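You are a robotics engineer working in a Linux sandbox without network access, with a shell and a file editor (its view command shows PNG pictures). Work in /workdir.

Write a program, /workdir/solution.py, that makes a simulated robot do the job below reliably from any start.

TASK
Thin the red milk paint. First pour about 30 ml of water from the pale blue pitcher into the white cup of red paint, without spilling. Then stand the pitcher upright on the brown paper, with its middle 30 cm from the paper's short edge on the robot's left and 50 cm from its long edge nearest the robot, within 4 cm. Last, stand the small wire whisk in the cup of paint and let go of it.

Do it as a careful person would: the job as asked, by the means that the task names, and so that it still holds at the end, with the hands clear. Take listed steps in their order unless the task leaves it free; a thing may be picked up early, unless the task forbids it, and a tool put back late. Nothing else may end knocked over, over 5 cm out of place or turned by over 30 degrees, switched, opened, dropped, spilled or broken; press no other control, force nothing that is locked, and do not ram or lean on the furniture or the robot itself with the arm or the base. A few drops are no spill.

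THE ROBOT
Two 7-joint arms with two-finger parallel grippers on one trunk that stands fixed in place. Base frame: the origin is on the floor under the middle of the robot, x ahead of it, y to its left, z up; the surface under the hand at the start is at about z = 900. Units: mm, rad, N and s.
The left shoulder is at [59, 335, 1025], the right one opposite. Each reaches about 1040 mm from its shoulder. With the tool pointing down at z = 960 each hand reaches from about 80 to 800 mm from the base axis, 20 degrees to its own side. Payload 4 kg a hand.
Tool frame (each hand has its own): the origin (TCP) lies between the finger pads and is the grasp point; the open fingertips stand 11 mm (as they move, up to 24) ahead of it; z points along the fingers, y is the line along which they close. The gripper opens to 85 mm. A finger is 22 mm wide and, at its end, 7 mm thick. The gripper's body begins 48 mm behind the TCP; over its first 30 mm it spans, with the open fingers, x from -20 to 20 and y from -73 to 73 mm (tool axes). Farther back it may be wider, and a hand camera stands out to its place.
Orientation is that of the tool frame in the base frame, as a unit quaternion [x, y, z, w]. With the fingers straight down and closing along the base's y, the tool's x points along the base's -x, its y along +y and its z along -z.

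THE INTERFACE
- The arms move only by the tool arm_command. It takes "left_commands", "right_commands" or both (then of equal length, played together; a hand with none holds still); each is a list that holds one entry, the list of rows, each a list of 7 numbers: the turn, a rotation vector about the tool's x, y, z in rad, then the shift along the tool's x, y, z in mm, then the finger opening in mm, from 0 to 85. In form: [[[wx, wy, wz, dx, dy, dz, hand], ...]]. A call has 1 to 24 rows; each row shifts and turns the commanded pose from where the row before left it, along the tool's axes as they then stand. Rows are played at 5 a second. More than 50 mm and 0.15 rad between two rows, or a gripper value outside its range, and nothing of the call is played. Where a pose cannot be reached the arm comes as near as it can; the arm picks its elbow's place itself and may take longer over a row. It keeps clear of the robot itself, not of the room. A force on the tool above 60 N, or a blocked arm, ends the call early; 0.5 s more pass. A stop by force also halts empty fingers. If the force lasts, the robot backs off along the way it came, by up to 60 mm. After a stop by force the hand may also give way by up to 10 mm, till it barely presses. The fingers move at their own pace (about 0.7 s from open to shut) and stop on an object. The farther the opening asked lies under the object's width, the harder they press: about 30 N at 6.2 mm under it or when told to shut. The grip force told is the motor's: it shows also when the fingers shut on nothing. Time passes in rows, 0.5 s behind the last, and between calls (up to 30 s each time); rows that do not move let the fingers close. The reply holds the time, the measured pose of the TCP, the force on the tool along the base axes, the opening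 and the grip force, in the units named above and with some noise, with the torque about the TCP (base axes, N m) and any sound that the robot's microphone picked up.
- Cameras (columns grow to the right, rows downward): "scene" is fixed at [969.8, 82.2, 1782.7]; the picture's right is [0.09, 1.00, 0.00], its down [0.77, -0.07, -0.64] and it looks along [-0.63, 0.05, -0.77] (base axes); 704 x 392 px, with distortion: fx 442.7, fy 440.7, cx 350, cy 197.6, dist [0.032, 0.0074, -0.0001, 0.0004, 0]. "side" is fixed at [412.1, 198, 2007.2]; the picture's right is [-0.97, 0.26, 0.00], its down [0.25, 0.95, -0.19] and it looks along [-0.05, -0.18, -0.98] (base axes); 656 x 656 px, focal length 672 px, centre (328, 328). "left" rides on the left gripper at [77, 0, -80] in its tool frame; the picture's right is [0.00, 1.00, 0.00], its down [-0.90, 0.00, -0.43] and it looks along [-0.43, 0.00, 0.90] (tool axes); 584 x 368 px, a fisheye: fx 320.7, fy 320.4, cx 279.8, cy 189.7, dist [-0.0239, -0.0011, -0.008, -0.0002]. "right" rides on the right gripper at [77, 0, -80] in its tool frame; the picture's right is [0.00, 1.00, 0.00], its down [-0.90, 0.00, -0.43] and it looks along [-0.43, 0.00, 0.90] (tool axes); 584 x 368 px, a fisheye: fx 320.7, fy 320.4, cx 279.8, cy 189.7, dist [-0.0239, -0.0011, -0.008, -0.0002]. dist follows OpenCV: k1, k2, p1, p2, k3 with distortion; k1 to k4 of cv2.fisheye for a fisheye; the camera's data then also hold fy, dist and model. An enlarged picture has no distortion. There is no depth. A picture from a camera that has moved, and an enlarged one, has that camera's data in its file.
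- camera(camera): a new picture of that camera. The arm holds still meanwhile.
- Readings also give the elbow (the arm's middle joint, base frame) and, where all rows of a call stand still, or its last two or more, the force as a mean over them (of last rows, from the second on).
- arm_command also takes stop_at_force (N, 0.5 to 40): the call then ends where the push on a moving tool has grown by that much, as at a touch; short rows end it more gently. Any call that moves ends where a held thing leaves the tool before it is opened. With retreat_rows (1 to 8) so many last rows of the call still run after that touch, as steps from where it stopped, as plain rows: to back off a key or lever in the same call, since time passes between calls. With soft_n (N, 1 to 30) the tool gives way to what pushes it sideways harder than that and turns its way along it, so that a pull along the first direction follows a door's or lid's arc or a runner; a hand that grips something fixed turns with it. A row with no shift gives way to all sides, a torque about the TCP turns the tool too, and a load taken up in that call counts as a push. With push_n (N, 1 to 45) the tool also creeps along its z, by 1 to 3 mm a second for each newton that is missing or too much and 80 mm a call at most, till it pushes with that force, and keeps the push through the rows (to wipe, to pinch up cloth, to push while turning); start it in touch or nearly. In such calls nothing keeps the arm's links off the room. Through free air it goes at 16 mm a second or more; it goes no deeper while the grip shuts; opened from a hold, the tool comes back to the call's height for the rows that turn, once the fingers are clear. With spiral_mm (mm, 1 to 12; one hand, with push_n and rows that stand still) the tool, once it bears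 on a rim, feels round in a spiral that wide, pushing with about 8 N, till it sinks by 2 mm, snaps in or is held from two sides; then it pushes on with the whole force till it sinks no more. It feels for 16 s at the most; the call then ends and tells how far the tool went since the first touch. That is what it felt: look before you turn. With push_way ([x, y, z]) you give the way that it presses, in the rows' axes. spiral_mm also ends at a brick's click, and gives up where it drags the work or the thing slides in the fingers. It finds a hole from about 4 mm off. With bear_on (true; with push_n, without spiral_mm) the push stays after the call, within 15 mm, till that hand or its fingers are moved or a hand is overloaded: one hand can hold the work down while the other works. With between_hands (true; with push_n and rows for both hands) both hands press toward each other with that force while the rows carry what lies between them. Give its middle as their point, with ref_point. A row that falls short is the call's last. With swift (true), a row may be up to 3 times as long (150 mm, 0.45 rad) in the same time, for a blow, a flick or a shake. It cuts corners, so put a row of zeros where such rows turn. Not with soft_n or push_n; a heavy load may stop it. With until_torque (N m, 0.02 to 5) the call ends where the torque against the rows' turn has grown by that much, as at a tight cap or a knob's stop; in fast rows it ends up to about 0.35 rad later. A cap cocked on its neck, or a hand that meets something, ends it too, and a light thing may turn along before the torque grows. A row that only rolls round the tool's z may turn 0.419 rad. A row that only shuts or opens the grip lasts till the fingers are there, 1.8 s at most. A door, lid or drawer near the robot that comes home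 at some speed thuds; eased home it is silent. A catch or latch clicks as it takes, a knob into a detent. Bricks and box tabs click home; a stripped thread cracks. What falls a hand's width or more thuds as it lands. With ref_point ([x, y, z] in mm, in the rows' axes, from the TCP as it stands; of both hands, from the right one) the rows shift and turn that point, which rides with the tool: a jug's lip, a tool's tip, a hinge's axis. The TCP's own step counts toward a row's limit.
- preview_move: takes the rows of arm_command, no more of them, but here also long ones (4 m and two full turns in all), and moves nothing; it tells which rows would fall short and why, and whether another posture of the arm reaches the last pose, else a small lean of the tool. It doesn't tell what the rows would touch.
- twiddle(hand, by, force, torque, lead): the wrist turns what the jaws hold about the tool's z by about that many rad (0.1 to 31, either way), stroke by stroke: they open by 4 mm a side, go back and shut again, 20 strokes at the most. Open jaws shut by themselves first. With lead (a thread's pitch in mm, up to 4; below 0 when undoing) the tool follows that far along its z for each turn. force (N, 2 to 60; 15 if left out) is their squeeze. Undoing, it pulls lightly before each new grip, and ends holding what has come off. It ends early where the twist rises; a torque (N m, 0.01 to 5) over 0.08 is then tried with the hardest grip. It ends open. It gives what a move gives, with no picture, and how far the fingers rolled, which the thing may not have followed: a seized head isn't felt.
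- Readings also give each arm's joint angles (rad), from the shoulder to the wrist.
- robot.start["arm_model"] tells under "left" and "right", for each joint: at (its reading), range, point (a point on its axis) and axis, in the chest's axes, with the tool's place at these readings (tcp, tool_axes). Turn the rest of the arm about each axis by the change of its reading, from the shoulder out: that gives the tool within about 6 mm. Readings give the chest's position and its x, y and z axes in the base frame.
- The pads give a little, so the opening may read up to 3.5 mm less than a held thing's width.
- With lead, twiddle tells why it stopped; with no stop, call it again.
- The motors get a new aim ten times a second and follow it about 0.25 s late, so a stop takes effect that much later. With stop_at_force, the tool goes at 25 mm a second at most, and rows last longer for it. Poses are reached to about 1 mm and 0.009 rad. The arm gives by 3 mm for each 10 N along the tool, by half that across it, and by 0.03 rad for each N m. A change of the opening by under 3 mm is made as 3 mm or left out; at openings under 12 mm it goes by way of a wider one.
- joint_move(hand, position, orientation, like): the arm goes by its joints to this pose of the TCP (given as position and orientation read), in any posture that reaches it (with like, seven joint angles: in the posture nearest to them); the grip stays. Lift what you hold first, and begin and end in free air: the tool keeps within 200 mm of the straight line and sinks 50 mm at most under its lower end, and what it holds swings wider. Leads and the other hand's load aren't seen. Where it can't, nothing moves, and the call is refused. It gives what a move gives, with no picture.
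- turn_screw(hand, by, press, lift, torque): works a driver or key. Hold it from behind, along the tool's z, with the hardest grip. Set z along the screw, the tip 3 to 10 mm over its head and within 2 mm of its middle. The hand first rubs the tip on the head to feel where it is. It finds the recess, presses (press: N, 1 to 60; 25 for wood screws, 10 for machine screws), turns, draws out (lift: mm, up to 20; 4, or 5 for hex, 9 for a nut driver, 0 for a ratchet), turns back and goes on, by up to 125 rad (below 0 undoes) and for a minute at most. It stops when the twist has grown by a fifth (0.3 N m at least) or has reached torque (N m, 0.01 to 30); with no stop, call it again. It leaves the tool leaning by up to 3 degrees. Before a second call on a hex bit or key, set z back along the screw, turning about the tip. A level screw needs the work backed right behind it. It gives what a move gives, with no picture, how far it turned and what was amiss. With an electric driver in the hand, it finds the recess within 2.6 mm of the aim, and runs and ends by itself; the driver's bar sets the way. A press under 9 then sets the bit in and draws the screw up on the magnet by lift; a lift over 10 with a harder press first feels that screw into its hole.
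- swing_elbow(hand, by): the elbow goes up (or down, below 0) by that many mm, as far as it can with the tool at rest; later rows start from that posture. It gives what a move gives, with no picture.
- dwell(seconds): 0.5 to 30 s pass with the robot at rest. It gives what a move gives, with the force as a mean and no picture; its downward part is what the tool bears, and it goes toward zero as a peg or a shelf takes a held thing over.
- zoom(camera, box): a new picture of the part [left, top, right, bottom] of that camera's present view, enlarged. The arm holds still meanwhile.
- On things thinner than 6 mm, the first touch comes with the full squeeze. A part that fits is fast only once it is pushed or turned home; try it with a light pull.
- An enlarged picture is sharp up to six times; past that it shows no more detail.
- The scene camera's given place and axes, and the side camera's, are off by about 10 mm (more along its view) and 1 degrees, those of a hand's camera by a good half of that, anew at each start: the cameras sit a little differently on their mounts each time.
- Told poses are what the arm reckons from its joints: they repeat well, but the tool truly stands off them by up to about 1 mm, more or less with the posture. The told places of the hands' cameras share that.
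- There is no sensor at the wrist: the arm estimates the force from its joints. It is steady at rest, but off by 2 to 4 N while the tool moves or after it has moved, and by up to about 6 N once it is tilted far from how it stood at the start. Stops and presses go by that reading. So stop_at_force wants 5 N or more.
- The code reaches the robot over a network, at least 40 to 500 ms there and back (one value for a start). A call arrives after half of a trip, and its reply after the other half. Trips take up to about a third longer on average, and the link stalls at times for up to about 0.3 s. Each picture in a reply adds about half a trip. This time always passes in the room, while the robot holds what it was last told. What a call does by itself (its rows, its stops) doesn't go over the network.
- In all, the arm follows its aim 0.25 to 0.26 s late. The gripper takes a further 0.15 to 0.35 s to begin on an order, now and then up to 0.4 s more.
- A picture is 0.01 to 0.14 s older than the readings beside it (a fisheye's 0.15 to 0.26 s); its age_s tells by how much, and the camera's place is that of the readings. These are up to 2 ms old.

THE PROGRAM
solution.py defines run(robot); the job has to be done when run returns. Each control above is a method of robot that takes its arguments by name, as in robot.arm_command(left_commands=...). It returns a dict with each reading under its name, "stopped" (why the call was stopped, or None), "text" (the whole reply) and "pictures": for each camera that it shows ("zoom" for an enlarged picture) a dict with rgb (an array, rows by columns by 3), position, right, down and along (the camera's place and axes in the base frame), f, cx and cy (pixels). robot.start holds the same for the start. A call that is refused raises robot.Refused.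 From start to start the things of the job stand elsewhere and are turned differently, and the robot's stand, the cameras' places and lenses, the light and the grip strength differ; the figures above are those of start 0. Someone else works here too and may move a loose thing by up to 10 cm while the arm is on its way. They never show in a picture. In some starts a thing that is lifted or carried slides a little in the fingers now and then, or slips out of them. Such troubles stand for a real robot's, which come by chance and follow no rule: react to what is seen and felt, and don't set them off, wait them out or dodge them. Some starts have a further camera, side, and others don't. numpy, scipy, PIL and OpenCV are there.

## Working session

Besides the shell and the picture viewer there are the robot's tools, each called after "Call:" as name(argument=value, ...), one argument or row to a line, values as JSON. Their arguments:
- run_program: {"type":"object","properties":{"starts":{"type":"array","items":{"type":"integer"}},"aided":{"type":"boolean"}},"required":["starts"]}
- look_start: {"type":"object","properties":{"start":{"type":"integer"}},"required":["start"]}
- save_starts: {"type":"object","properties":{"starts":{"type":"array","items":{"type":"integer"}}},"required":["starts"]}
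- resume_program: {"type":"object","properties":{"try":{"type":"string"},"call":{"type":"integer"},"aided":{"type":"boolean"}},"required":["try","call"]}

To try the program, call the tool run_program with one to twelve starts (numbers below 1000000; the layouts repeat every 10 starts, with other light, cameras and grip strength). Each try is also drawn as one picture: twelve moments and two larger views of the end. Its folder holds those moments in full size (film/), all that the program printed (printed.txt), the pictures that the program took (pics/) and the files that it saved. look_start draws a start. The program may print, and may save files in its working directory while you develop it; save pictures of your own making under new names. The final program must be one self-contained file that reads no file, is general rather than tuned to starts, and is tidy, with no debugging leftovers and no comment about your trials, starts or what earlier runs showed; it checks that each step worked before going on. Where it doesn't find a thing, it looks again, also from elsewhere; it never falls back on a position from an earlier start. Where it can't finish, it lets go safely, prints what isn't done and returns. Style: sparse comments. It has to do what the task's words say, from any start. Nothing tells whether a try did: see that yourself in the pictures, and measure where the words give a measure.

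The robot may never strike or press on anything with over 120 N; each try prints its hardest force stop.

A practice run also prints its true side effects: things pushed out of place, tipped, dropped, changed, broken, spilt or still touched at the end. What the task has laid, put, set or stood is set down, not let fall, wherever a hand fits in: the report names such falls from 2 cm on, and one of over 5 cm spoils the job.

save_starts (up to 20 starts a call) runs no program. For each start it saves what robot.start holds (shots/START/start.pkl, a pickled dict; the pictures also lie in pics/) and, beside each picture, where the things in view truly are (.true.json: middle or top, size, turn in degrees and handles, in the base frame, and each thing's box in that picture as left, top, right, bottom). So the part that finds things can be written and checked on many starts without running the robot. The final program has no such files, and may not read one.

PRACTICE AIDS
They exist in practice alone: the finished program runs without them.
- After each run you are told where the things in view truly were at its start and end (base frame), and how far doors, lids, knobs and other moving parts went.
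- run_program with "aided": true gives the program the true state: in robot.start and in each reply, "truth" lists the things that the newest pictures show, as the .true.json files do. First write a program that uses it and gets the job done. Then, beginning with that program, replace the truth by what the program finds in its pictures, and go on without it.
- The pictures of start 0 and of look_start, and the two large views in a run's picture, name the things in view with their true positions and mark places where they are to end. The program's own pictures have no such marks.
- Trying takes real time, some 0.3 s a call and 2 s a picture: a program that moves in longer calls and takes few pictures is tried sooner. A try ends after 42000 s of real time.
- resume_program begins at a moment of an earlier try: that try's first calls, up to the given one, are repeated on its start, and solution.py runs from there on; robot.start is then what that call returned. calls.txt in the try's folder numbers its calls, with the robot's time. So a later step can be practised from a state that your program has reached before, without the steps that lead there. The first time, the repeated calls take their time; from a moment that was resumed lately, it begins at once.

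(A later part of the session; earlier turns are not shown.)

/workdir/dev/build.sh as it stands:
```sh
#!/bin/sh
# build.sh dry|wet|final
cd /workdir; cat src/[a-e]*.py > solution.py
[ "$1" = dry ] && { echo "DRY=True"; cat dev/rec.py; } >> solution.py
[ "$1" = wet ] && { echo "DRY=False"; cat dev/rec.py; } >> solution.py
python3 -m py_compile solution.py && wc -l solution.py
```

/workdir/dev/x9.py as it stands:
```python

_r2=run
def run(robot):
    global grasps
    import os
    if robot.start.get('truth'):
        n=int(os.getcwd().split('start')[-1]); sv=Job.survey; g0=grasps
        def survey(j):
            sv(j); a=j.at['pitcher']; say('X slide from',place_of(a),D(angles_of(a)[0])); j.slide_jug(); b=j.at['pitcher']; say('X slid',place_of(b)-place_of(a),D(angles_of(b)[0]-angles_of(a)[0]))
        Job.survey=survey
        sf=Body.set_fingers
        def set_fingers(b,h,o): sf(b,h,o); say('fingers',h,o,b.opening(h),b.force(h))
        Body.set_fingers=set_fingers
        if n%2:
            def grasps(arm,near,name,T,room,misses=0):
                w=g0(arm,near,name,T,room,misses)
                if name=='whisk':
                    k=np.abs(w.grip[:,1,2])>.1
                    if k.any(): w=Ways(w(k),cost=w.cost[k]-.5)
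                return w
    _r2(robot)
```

Call:
run_program(
  starts=[900,901,902,903,904,905,906,907,908,909],
  aided=true,
)

```text
start 900: the program ran to its end; ended at 10 s after 5 calls; force stops 0; side effects: none; picture: runs/046_start900/film.png
truly, at the start (base frame, mm): pale blue pitcher middle [627.0, 249.0, 978.0], turned 99.0 degrees; paint cup middle [358.0, -216.0, 938.0], turned -148.0 degrees; papered table top top [540.0, -350.0, 900.0], turned -90.0 degrees; mini whisk middle [316.0, -49.0, 912.0], turned -6.0 degrees; white mixing cup middle [280.0, 545.0, 938.0], turned -90.0 degrees; bottle cap middle [326.0, 273.0, 1030.0], turned -28.0 degrees; kitchen scale tare button middle [238.0, 679.0, 919.0], slid to -0.0 (shut 0.0, open 2.0); powder spoon middle [475.0, 650.0, 909.0], turned -87.0 degrees; kitchen scale middle [320.0, 740.0, 909.0], turned -86.0 degrees; yellow mixing cup middle [580.0, 550.0, 938.0], turned -90.0 degrees; bonding agent bottle middle [326.0, 273.0, 967.0], turned -28.0 degrees; two-inch paint brush middle [405.0, 7.0, 907.0], turned 4.0 degrees; kraft paper sheet middle [534.0, -366.0, 900.0], its own corners [[172.0, 361.0, 900.0], [165.0, -1089.0, 900.0], [887.0, -1094.0, 900.0], [888.0, 385.0, 900.0]], 100% lying open; powder tub middle [590.0, 760.0, 943.0], turned -55.0 degrees; mixer switch middle [424.0, 872.0, 933.0], slid to 0.0 (shut 0.0, open 12.0); cordless paint mixer middle [423.0, 872.0, 915.0], turned -90.0 degrees
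truly, at the end (base frame, mm): pale blue pitcher middle [627.0, 249.0, 978.0], turned 99.0 degrees; paint cup middle [358.0, -216.0, 938.0], turned -148.0 degrees; papered table top top [540.0, -350.0, 900.0], turned -90.0 degrees; mini whisk middle [316.0, -49.0, 912.0], turned -6.0 degrees; bottle cap middle [326.0, 273.0, 1030.0], turned -28.0 degrees; bonding agent bottle middle [326.0, 273.0, 967.0], turned -28.0 degrees; white mixing cup middle [280.0, 545.0, 938.0], turned -90.0 degrees; half-painted board middle [504.0, -475.0, 910.0], turned -21.0 degrees; used measuring scoop middle [356.0, 181.0, 918.0], turned -90.0 degrees; kraft paper sheet middle [534.0, -366.0, 900.0], its own corners [[172.0, 361.0, 900.0], [165.0, -1089.0, 900.0], [887.0, -1094.0, 900.0], [888.0, 385.0, 900.0]], 100% lying open; kitchen scale tare button middle [238.0, 679.0, 919.0], slid to -0.0 (shut 0.0, open 2.0); powder spoon middle [475.0, 650.0, 909.0], turned -87.0 degrees; yellow mixing cup middle [580.0, 550.0, 938.0], turned -90.0 degrees
truly, parts that move: kitchen scale tare button slides from 0 (shut) to 2 (open) mm: -0 at the start, -0 to -0 on the way, -0 at the end; mixer switch slides from 0 (shut) to 12 (open) mm: 0 at the start, 0 to 0 on the way, 0 at the end

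start 901: the program ran to its end; ended at 11 s after 5 calls; force stops 0; side effects: none; picture: runs/046_start901/film.png
truly, at the start (base frame, mm): pale blue pitcher middle [510.0, 370.0, 978.0], turned 89.0 degrees; paint cup middle [502.0, -71.0, 938.0], turned -75.0 degrees; papered table top top [540.0, -300.0, 900.0], turned -90.0 degrees; mini whisk middle [316.0, 1.0, 912.0], turned -6.0 degrees; white mixing cup middle [280.0, 595.0, 938.0], turned -90.0 degrees; kitchen scale tare button middle [238.0, 729.0, 919.0], slid to -0.0 (shut 0.0, open 2.0); bottle cap middle [326.0, 323.0, 1030.0], turned -28.0 degrees; two-inch paint brush middle [405.0, 57.0, 907.0], turned 4.0 degrees; kitchen scale middle [320.0, 790.0, 909.0], turned -86.0 degrees; powder spoon middle [475.0, 700.0, 909.0], turned -87.0 degrees; bonding agent bottle middle [326.0, 323.0, 967.0], turned -28.0 degrees; kraft paper sheet middle [534.0, -316.0, 900.0], its own corners [[172.0, 411.0, 900.0], [165.0, -1039.0, 900.0], [887.0, -1044.0, 900.0], [888.0, 435.0, 900.0]], 100% lying open; yellow mixing cup middle [580.0, 600.0, 938.0], turned -90.0 degrees; mixer switch middle [424.0, 922.0, 933.0], slid to 0.0 (shut 0.0, open 12.0); used measuring scoop middle [356.0, 231.0, 918.0], turned -90.0 degrees; cordless paint mixer middle [423.0, 922.0, 915.0], turned -90.0 degrees
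truly, at the end (base frame, mm): pale blue pitcher middle [510.0, 370.0, 978.0], turned 89.0 degrees; paint cup middle [502.0, -71.0, 938.0], turned -75.0 degrees; papered table top top [540.0, -300.0, 900.0], turned -90.0 degrees; mini whisk middle [316.0, 1.0, 912.0], turned -6.0 degrees; bottle cap middle [326.0, 323.0, 1030.0], turned -28.0 degrees; bonding agent bottle middle [326.0, 323.0, 967.0], turned -28.0 degrees; white mixing cup middle [280.0, 595.0, 938.0], turned -90.0 degrees; used measuring scoop middle [356.0, 231.0, 918.0], turned -90.0 degrees; half-painted board middle [504.0, -425.0, 910.0], turned -21.0 degrees; kraft paper sheet middle [534.0, -316.0, 900.0], its own corners [[172.0, 411.0, 900.0], [165.0, -1039.0, 900.0], [887.0, -1044.0, 900.0], [888.0, 435.0, 900.0]], 100% lying open; wax lump middle [339.0, -697.0, 906.0], turned -90.0 degrees
truly, parts that move: kitchen scale tare button slides from 0 (shut) to 2 (open) mm: -0 at the start, -0 to -0 on the way, -0 at the end; mixer switch slides from 0 (shut) to 12 (open) mm: 0 at the start, 0 to 0 on the way, 0 at the end

start 902: the program ran to its end; ended at 19 s after 5 calls; force stops 0; side effects: none; picture: runs/046_start902/film.png
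truly, at the start (base frame, mm): pale blue pitcher middle [535.0, 141.0, 978.0], turned -105.0 degrees; paint cup middle [521.0, -184.0, 938.0], turned 108.0 degrees; papered table top top [540.0, -400.0, 900.0], turned -90.0 degrees; mini whisk middle [316.0, -99.0, 912.0], turned -6.0 degrees; bottle cap middle [326.0, 223.0, 1030.0], turned -28.0 degrees; bonding agent bottle middle [326.0, 223.0, 967.0], turned -28.0 degrees; used measuring scoop middle [356.0, 131.0, 918.0], turned -90.0 degrees; two-inch paint brush middle [405.0, -43.0, 907.0], turned 4.0 degrees; kraft paper sheet middle [534.0, -416.0, 900.0], its own corners [[172.0, 311.0, 900.0], [165.0, -1139.0, 900.0], [887.0, -1144.0, 900.0], [888.0, 335.0, 900.0]], 100% lying open
truly, at the end (base frame, mm): pale blue pitcher middle [535.0, 141.0, 978.0], turned -105.0 degrees; paint cup middle [521.0, -184.0, 938.0], turned 108.0 degrees; papered table top top [540.0, -400.0, 900.0], turned -90.0 degrees; mini whisk middle [316.0, -99.0, 912.0], turned -6.0 degrees; bottle cap middle [326.0, 223.0, 1030.0], turned -28.0 degrees; white mixing cup middle [280.0, 495.0, 938.0], turned -90.0 degrees; bonding agent bottle middle [326.0, 223.0, 967.0], turned -28.0 degrees; kitchen scale tare button middle [238.0, 629.0, 919.0], slid to -0.0 (shut 0.0, open 2.0); half-painted board middle [504.0, -525.0, 910.0], turned -21.0 degrees; powder spoon middle [475.0, 600.0, 909.0], turned -87.0 degrees; kraft paper sheet middle [534.0, -416.0, 900.0], its own corners [[172.0, 311.0, 900.0], [165.0, -1139.0, 900.0], [887.0, -1144.0, 900.0], [888.0, 335.0, 900.0]], 100% lying open; yellow mixing cup middle [580.0, 500.0, 938.0], turned -90.0 degrees; kitchen scale middle [320.0, 690.0, 909.0], turned -86.0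 degrees; used measuring scoop middle [356.0, 131.0, 918.0], turned -90.0 degrees
truly, parts that move: kitchen scale tare button slides from 0 (shut) to 2 (open) mm: -0 at the start, -0 to -0 on the way, -0 at the end

start 903: the program ran to its end; ended at 12 s after 5 calls; force stops 0; side effects: none; picture: runs/046_start903/film.png
truly, at the start (base frame, mm): pale blue pitcher middle [673.0, 237.0, 978.0], turned -136.0 degrees; paint cup middle [195.0, -198.0, 938.0], turned 92.0 degrees; papered table top top [540.0, -400.0, 900.0], turned -90.0 degrees; mini whisk middle [316.0, -99.0, 912.0], turned -6.0 degrees; white mixing cup middle [280.0, 495.0, 938.0], turned -90.0 degrees; kitchen scale tare button middle [238.0, 629.0, 919.0], slid to -0.0 (shut 0.0, open 2.0); powder spoon middle [475.0, 600.0, 909.0], turned -87.0 degrees; kitchen scale middle [320.0, 690.0, 909.0], turned -86.0 degrees; kraft paper sheet middle [534.0, -416.0, 900.0], its own corners [[172.0, 311.0, 900.0], [165.0, -1139.0, 900.0], [887.0, -1144.0, 900.0], [888.0, 335.0, 900.0]], 100% lying open; bottle cap middle [326.0, 223.0, 1030.0], turned -28.0 degrees; two-inch paint brush middle [405.0, -43.0, 907.0], turned 4.0 degrees; yellow mixing cup middle [580.0, 500.0, 938.0], turned -90.0 degrees; half-painted board middle [504.0, -525.0, 910.0], turned -21.0 degrees; mixer switch middle [424.0, 822.0, 933.0], slid to 0.0 (shut 0.0, open 12.0); bonding agent bottle middle [326.0, 223.0, 967.0], turned -28.0 degrees; powder tub middle [590.0, 710.0, 943.0], turned -55.0 degrees
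truly, at the end (base frame, mm): pale blue pitcher middle [673.0, 237.0, 978.0], turned -136.0 degrees; paint cup middle [195.0, -198.0, 938.0], turned 92.0 degrees; papered table top top [540.0, -400.0, 900.0], turned -90.0 degrees; mini whisk middle [316.0, -99.0, 912.0], turned -6.0 degrees; bottle cap middle [326.0, 223.0, 1030.0], turned -28.0 degrees; white mixing cup middle [280.0, 495.0, 938.0], turned -90.0 degrees; bonding agent bottle middle [326.0, 223.0, 967.0], turned -28.0 degrees; kitchen scale tare button middle [238.0, 629.0, 919.0], slid to -0.0 (shut 0.0, open 2.0); half-painted board middle [504.0, -525.0, 910.0], turned -21.0 degrees; powder spoon middle [475.0, 600.0, 909.0], turned -87.0 degrees; kraft paper sheet middle [534.0, -416.0, 900.0], its own corners [[172.0, 311.0, 900.0], [165.0, -1139.0, 900.0], [887.0, -1144.0, 900.0], [888.0, 335.0, 900.0]], 100% lying open; yellow mixing cup middle [580.0, 500.0, 938.0], turned -90.0 degrees; kitchen scale middle [320.0, 690.0, 909.0], turned -86.0 degrees; used measuring scoop middle [356.0, 131.0, 918.0], turned -90.0 degrees
truly, parts that move: kitchen scale tare button slides from 0 (shut) to 2 (open) mm: -0 at the start, -0 to -0 on the way, -0 at the end; mixer switch slides from 0 (shut) to 12 (open) mm: 0 at the start, 0 to 0 on the way, 0 at the end

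start 904: the program ran to its end; ended at 10 s after 5 calls; force stops 0; side effects: none; picture: runs/046_start904/film.png
truly, at the start (base frame, mm): pale blue pitcher middle [568.0, 288.0, 978.0], turned 160.0 degrees; paint cup middle [498.0, -144.0, 938.0], turned 154.0 degrees; papered table top top [540.0, -300.0, 900.0], turned -90.0 degrees; mini whisk middle [316.0, 1.0, 912.0], turned -6.0 degrees; white mixing cup middle [280.0, 595.0, 938.0], turned -90.0 degrees; bottle cap middle [326.0, 323.0, 1030.0], turned -28.0 degrees; kitchen scale tare button middle [238.0, 729.0, 919.0], slid to -0.0 (shut 0.0, open 2.0); two-inch paint brush middle [405.0, 57.0, 907.0], turned 4.0 degrees; powder spoon middle [475.0, 700.0, 909.0], turned -87.0 degrees; kitchen scale middle [320.0, 790.0, 909.0], turned -86.0 degrees; bonding agent bottle middle [326.0, 323.0, 967.0], turned -28.0 degrees; yellow mixing cup middle [580.0, 600.0, 938.0], turned -90.0 degrees; kraft paper sheet middle [534.0, -316.0, 900.0], its own corners [[172.0, 411.0, 900.0], [165.0, -1039.0, 900.0], [887.0, -1044.0, 900.0], [888.0, 435.0, 900.0]], 100% lying open; used measuring scoop middle [356.0, 231.0, 918.0], turned -90.0 degrees; mixer switch middle [424.0, 922.0, 933.0], slid to 0.0 (shut 0.0, open 12.0); half-painted board middle [504.0, -424.0, 910.0], turned -21.0 degrees
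truly, at the end (base frame, mm): pale blue pitcher middle [568.0, 288.0, 978.0], turned 160.0 degrees; paint cup middle [498.0, -144.0, 938.0], turned 154.0 degrees; papered table top top [540.0, -300.0, 900.0], turned -90.0 degrees; mini whisk middle [316.0, 1.0, 912.0], turned -6.0 degrees; bottle cap middle [326.0, 323.0, 1030.0], turned -28.0 degrees; bonding agent bottle middle [326.0, 323.0, 967.0], turned -28.0 degrees; white mixing cup middle [280.0, 595.0, 938.0], turned -90.0 degrees; used measuring scoop middle [356.0, 231.0, 918.0], turned -90.0 degrees; half-painted board middle [504.0, -424.0, 910.0], turned -21.0 degrees; kraft paper sheet middle [534.0, -316.0, 900.0], its own corners [[172.0, 411.0, 900.0], [165.0, -1039.0, 900.0], [887.0, -1044.0, 900.0], [888.0, 435.0, 900.0]], 100% lying open; wax lump middle [339.0, -697.0, 906.0], turned -90.0 degrees
truly, parts that move: kitchen scale tare button slides from 0 (shut) to 2 (open) mm: -0 at the start, -0 to -0 on the way, -0 at the end; mixer switch slides from 0 (shut) to 12 (open) mm: 0 at the start, 0 to 0 on the way, 0 at the end

start 905: the program ran to its end; ended at 17 s after 5 calls; force stops 0; side effects: none; picture: runs/046_start905/film.png
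truly, at the start (base frame, mm): pale blue pitcher middle [552.0, 197.0, 978.0], turned 75.0 degrees; paint cup middle [357.0, -229.0, 938.0], turned -89.0 degrees; papered table top top [540.0, -350.0, 900.0], turned -90.0 degrees; mini whisk middle [316.0, -49.0, 912.0], turned -6.0 degrees; bottle cap middle [326.0, 273.0, 1030.0], turned -28.0 degrees; used measuring scoop middle [356.0, 181.0, 918.0], turned -90.0 degrees; bonding agent bottle middle [326.0, 273.0, 967.0], turned -28.0 degrees; two-inch paint brush middle [405.0, 7.0, 907.0], turned 4.0 degrees; kraft paper sheet middle [534.0, -366.0, 900.0], its own corners [[172.0, 361.0, 900.0], [165.0, -1089.0, 900.0], [887.0, -1094.0, 900.0], [888.0, 385.0, 900.0]], 100% lying open
truly, at the end (base frame, mm): pale blue pitcher middle [552.0, 197.0, 978.0], turned 75.0 degrees; paint cup middle [357.0, -229.0, 938.0], turned -89.0 degrees; papered table top top [540.0, -350.0, 900.0], turned -90.0 degrees; mini whisk middle [316.0, -49.0, 912.0], turned -6.0 degrees; bottle cap middle [326.0, 273.0, 1030.0], turned -28.0 degrees; bonding agent bottle middle [326.0, 273.0, 967.0], turned -28.0 degrees; white mixing cup middle [280.0, 545.0, 938.0], turned -90.0 degrees; half-painted board middle [504.0, -475.0, 910.0], turned -21.0 degrees; used measuring scoop middle [356.0, 181.0, 918.0], turned -90.0 degrees; kraft paper sheet middle [534.0, -366.0, 900.0], its own corners [[172.0, 361.0, 900.0], [165.0, -1089.0, 900.0], [887.0, -1094.0, 900.0], [888.0, 385.0, 900.0]], 100% lying open; kitchen scale tare button middle [238.0, 679.0, 919.0], slid to -0.0 (shut 0.0, open 2.0); powder spoon middle [475.0, 650.0, 909.0], turned -87.0 degrees; yellow mixing cup middle [580.0, 550.0, 938.0], turned -90.0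 degrees
truly, parts that move: kitchen scale tare button slides from 0 (shut) to 2 (open) mm: -0 at the start, -0 to -0 on the way, -0 at the end

start 906: the program ran to its end; ended at 12 s after 5 calls; force stops 0; side effects: none; picture: runs/046_start906/film.png
truly, at the start (base frame, mm): pale blue pitcher middle [621.0, 328.0, 978.0], turned 39.0 degrees; paint cup middle [225.0, -186.0, 938.0], turned -66.0 degrees; papered table top top [540.0, -350.0, 900.0], turned -90.0 degrees; mini whisk middle [316.0, -49.0, 912.0], turned -6.0 degrees; white mixing cup middle [280.0, 545.0, 938.0], turned -90.0 degrees; kitchen scale tare button middle [238.0, 679.0, 919.0], slid to -0.0 (shut 0.0, open 2.0); kitchen scale middle [320.0, 740.0, 909.0], turned -86.0 degrees; bottle cap middle [326.0, 273.0, 1030.0], turned -28.0 degrees; powder spoon middle [475.0, 650.0, 909.0], turned -87.0 degrees; two-inch paint brush middle [405.0, 7.0, 907.0], turned 4.0 degrees; yellow mixing cup middle [580.0, 550.0, 938.0], turned -90.0 degrees; bonding agent bottle middle [326.0, 273.0, 967.0], turned -28.0 degrees; mixer switch middle [424.0, 872.0, 933.0], slid to 0.0 (shut 0.0, open 12.0); kraft paper sheet middle [534.0, -366.0, 900.0], its own corners [[172.0, 361.0, 900.0], [165.0, -1089.0, 900.0], [887.0, -1094.0, 900.0], [888.0, 385.0, 900.0]], 100% lying open; powder tub middle [590.0, 760.0, 943.0], turned -55.0 degrees; cordless paint mixer middle [423.0, 872.0, 915.0], turned -90.0 degrees
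truly, at the end (base frame, mm): pale blue pitcher middle [621.0, 328.0, 978.0], turned 39.0 degrees; paint cup middle [225.0, -186.0, 938.0], turned -66.0 degrees; papered table top top [540.0, -350.0, 900.0], turned -90.0 degrees; mini whisk middle [316.0, -49.0, 912.0], turned -6.0 degrees; bottle cap middle [326.0, 273.0, 1030.0], turned -28.0 degrees; bonding agent bottle middle [326.0, 273.0, 967.0], turned -28.0 degrees; white mixing cup middle [280.0, 545.0, 938.0], turned -90.0 degrees; half-painted board middle [504.0, -475.0, 910.0], turned -21.0 degrees; used measuring scoop middle [356.0, 181.0, 918.0], turned -90.0 degrees; kraft paper sheet middle [534.0, -366.0, 900.0], its own corners [[172.0, 361.0, 900.0], [165.0, -1089.0, 900.0], [887.0, -1094.0, 900.0], [888.0, 385.0, 900.0]], 100% lying open; kitchen scale tare button middle [238.0, 679.0, 919.0], slid to -0.0 (shut 0.0, open 2.0); powder spoon middle [475.0, 650.0, 909.0], turned -87.0 degrees; yellow mixing cup middle [580.0, 550.0, 938.0], turned -90.0 degrees
truly, parts that move: kitchen scale tare button slides from 0 (shut) to 2 (open) mm: -0 at the start, -0 to -0 on the way, -0 at the end; mixer switch slides from 0 (shut) to 12 (open) mm: 0 at the start, 0 to 0 on the way, 0 at the end

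start 907: the program ran to its end; ended at 17 s after 5 calls; force stops 0; side effects: none; picture: runs/046_start907/film.png
truly, at the start (base frame, mm): pale blue pitcher middle [745.0, 215.0, 978.0], turned -170.0 degrees; paint cup middle [247.0, -120.0, 938.0], turned 138.0 degrees; papered table top top [590.0, -300.0, 900.0], turned -90.0 degrees; mini whisk middle [366.0, 1.0, 912.0], turned -6.0 degrees; bottle cap middle [376.0, 323.0, 1030.0], turned -28.0 degrees; bonding agent bottle middle [376.0, 323.0, 967.0], turned -28.0 degrees; used measuring scoop middle [406.0, 231.0, 918.0], turned -90.0 degrees; two-inch paint brush middle [455.0, 57.0, 907.0], turned 4.0 degrees; kraft paper sheet middle [584.0, -316.0, 900.0], its own corners [[222.0, 411.0, 900.0], [215.0, -1039.0, 900.0], [937.0, -1044.0, 900.0], [938.0, 435.0, 900.0]], 100% lying open
truly, at the end (base frame, mm): pale blue pitcher middle [745.0, 215.0, 978.0], turned -170.0 degrees; paint cup middle [247.0, -120.0, 938.0], turned 138.0 degrees; papered table top top [590.0, -300.0, 900.0], turned -90.0 degrees; mini whisk middle [366.0, 1.0, 912.0], turned -6.0 degrees; bottle cap middle [376.0, 323.0, 1030.0], turned -28.0 degrees; bonding agent bottle middle [376.0, 323.0, 967.0], turned -28.0 degrees; white mixing cup middle [330.0, 595.0, 938.0], turned -90.0 degrees; used measuring scoop middle [406.0, 231.0, 918.0], turned -90.0 degrees; half-painted board middle [554.0, -425.0, 910.0], turned -21.0 degrees; wax lump middle [389.0, -697.0, 906.0], turned -90.0 degrees; kitchen scale tare button middle [288.0, 729.0, 919.0], slid to -0.0 (shut 0.0, open 2.0)
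truly, parts that move: kitchen scale tare button slides from 0 (shut) to 2 (open) mm: -0 at the start, -0 to -0 on the way, -0 at the end

start 908: the program ran to its end; ended at 10 s after 5 calls; force stops 0; side effects: none; picture: runs/046_start908/film.png
truly, at the start (base frame, mm): pale blue pitcher middle [647.0, 269.0, 978.0], turned -70.0 degrees; paint cup middle [291.0, -153.0, 938.0], turned 99.0 degrees; papered table top top [540.0, -300.0, 900.0], turned -90.0 degrees; mini whisk middle [316.0, 1.0, 912.0], turned -6.0 degrees; white mixing cup middle [280.0, 595.0, 938.0], turned -90.0 degrees; bottle cap middle [326.0, 323.0, 1030.0], turned -28.0 degrees; two-inch paint brush middle [405.0, 57.0, 907.0], turned 4.0 degrees; kitchen scale tare button middle [238.0, 729.0, 919.0], slid to -0.0 (shut 0.0, open 2.0); powder spoon middle [475.0, 700.0, 909.0], turned -87.0 degrees; bonding agent bottle middle [326.0, 323.0, 967.0], turned -28.0 degrees; kitchen scale middle [320.0, 790.0, 909.0], turned -86.0 degrees; kraft paper sheet middle [534.0, -316.0, 900.0], its own corners [[172.0, 411.0, 900.0], [165.0, -1039.0, 900.0], [887.0, -1044.0, 900.0], [888.0, 435.0, 900.0]], 100% lying open; yellow mixing cup middle [580.0, 600.0, 938.0], turned -90.0 degrees; used measuring scoop middle [356.0, 231.0, 918.0], turned -90.0 degrees; half-painted board middle [504.0, -425.0, 910.0], turned -21.0 degrees
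truly, at the end (base frame, mm): pale blue pitcher middle [647.0, 269.0, 978.0], turned -70.0 degrees; paint cup middle [291.0, -153.0, 938.0], turned 99.0 degrees; papered table top top [540.0, -300.0, 900.0], turned -90.0 degrees; mini whisk middle [316.0, 1.0, 912.0], turned -6.0 degrees; bottle cap middle [326.0, 323.0, 1030.0], turned -28.0 degrees; bonding agent bottle middle [326.0, 323.0, 967.0], turned -28.0 degrees; white mixing cup middle [280.0, 595.0, 938.0], turned -90.0 degrees; used measuring scoop middle [356.0, 231.0, 918.0], turned -90.0 degrees; half-painted board middle [504.0, -425.0, 910.0], turned -21.0 degrees; kraft paper sheet middle [534.0, -316.0, 900.0], its own corners [[172.0, 411.0, 900.0], [165.0, -1039.0, 900.0], [887.0, -1044.0, 900.0], [888.0, 435.0, 900.0]], 100% lying open; wax lump middle [339.0, -697.0, 906.0], turned -90.0 degrees
truly, parts that move: kitchen scale tare button slides from 0 (shut) to 2 (open) mm: -0 at the start, -0 to -0 on the way, -0 at the end

start 909: the program ran to its end; ended at 13 s after 5 calls; force stops 0; side effects: none; picture: runs/046_start909/film.png
truly, at the start (base frame, mm): pale blue pitcher middle [562.0, 248.0, 978.0], turned -61.0 degrees; paint cup middle [524.0, -175.0, 938.0], turned -102.0 degrees; papered table top top [540.0, -400.0, 900.0], turned -90.0 degrees; mini whisk middle [316.0, -99.0, 912.0], turned -6.0 degrees; white mixing cup middle [280.0, 495.0, 938.0], turned -90.0 degrees; kitchen scale tare button middle [238.0, 629.0, 919.0], slid to -0.0 (shut 0.0, open 2.0); kitchen scale middle [320.0, 690.0, 909.0], turned -86.0 degrees; powder spoon middle [475.0, 600.0, 909.0], turned -87.0 degrees; two-inch paint brush middle [405.0, -43.0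, 907.0], turned 4.0 degrees; yellow mixing cup middle [580.0, 500.0, 938.0], turned -90.0 degrees; bottle cap middle [326.0, 223.0, 1030.0], turned -28.0 degrees; mixer switch middle [424.0, 822.0, 933.0], slid to 0.0 (shut 0.0, open 12.0); cordless paint mixer middle [423.0, 822.0, 915.0], turned -90.0 degrees; powder tub middle [590.0, 710.0, 943.0], turned -55.0 degrees; bonding agent bottle middle [326.0, 223.0, 967.0], turned -28.0 degrees; used measuring scoop middle [356.0, 131.0, 918.0], turned -90.0 degrees
truly, at the end (base frame, mm): pale blue pitcher middle [562.0, 248.0, 978.0], turned -61.0 degrees; paint cup middle [524.0, -175.0, 938.0], turned -102.0 degrees; papered table top top [540.0, -400.0, 900.0], turned -90.0 degrees; mini whisk middle [316.0, -99.0, 912.0], turned -6.0 degrees; bottle cap middle [326.0, 223.0, 1030.0], turned -28.0 degrees; white mixing cup middle [280.0, 495.0, 938.0], turned -90.0 degrees; bonding agent bottle middle [326.0, 223.0, 967.0], turned -28.0 degrees; kitchen scale tare button middle [238.0, 629.0, 919.0], slid to -0.0 (shut 0.0, open 2.0); half-painted board middle [504.0, -524.0, 910.0], turned -21.0 degrees; powder spoon middle [475.0, 600.0, 909.0], turned -87.0 degrees; kraft paper sheet middle [534.0, -416.0, 900.0], its own corners [[172.0, 311.0, 900.0], [165.0, -1139.0, 900.0], [887.0, -1144.0, 900.0], [888.0, 335.0, 900.0]], 100% lying open; yellow mixing cup middle [580.0, 500.0, 938.0], turned -90.0 degrees; kitchen scale middle [320.0, 690.0, 909.0], turned -86.0 degrees; used measuring scoop middle [356.0, 131.0, 918.0], turned -90.0 degrees
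truly, parts that move: kitchen scale tare button slides from 0 (shut) to 2 (open) mm: -0 at the start, -0 to -0 on the way, -0 at the end; mixer switch slides from 0 (shut) to 12 (open) mm: 0 at the start, 0 to 0 on the way, 0 at the end
```

```bash
cd /workdir; cat runs/046_start900/out.txt | head -30; cat runs/046_start900/printed.txt
```

```text
  1.9 fingers left 0 0.0 [0.1 0.1 0. ]
Traceback (most recent call last):
  File "solution.py", line 1777, in attempt
    try: return _att(*a)
                ~~~~^^^^
  File "solution.py", line 1669, in attempt
    return step()
  File "solution.py", line 1798, in survey
    sv(j); a=j.at['pitcher']; say('X slide from',place_of(a),D(angles_of(a)[0])); j.slide_jug(); b=j.at['pitcher']; say('X slid',place_of(b)-place_of(a),D(angles_of(b)[0]-angles_of(a)[0]))
    ~~^^^
  File "solution.py", line 1736, in g
    r=f(self,*a,**k)
  File "solution.py", line 1234, in survey
    views += self.look_over_table(HANDS, shift)
             ~~~~~~~~~~~~~~~~~~~~^^^^^^^^^^^^^^
  File "solution.py", line 1227, in look_over_table
    views += self.look_from(hand, np.add(eye, shift), target, roll + np.array([-12, 0, 12]))
             ~~~~~~~~~~~~~~^^^^^^^^^^^^^^^^^^^^^^^^^^^^^^^^^^^^^^^^^^^^^^^^^^^^^^^^^^^^^^^^^
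  File "solution.py", line 1220, in look_from
    return [self.body.look(hand)] if self.visit(hand, poses) else []
            ~~~~~~~~~~~~~~^^^^^^
  File "solution.py", line 288, in look
    return self.view(camera, self.call("camera", camera=camera)["pictures"][camera])
                             ~~~~~~~~~^^^^^^^^^^^^^^^^^^^^^^^^^
  File "solution.py", line 1705, in call
    try: r=_call(self,name,**a); CALLS.append((s0,r['time'],time.time()-t0,name,[x for x in st if x not in('g','<lambda>','<listcomp>')]))
                                                  ~^^^^^^^^
KeyError: 'time'
Stopped: 'time'. Not done: find the things; pour the water; stand the pitcher on its place; stand the whisk in the cup.
  8.1 freed real 13
```

```bash
cd /workdir; sed -i "s/CALLS.append((s0,r\['time'\]/CALLS.append((s0,self.now['time']/" dev/rec.py; sh dev/build.sh wet; cat dev/x9.py >> solution.py; python3 -m py_compile solution.py; grep -n "CALLS" solution.py | cut -c1-150; rm -rf runs/046*
```

```text
1789 solution.py
1701:CALLS=[]
1705:    try: r=_call(self,name,**a); CALLS.append((s0,self.now['time'],time.time()-t0,name,[x for x in st if x not in('g','<lambda>','<listcomp>')]))
1789:        say('end real %.1f min'%((time.time()-T0)/60)); sys.stdout=out; pickle.dump(LOG,open('log.pkl','wb')); pickle.dump(CALLS,open('calls.pkl'
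```

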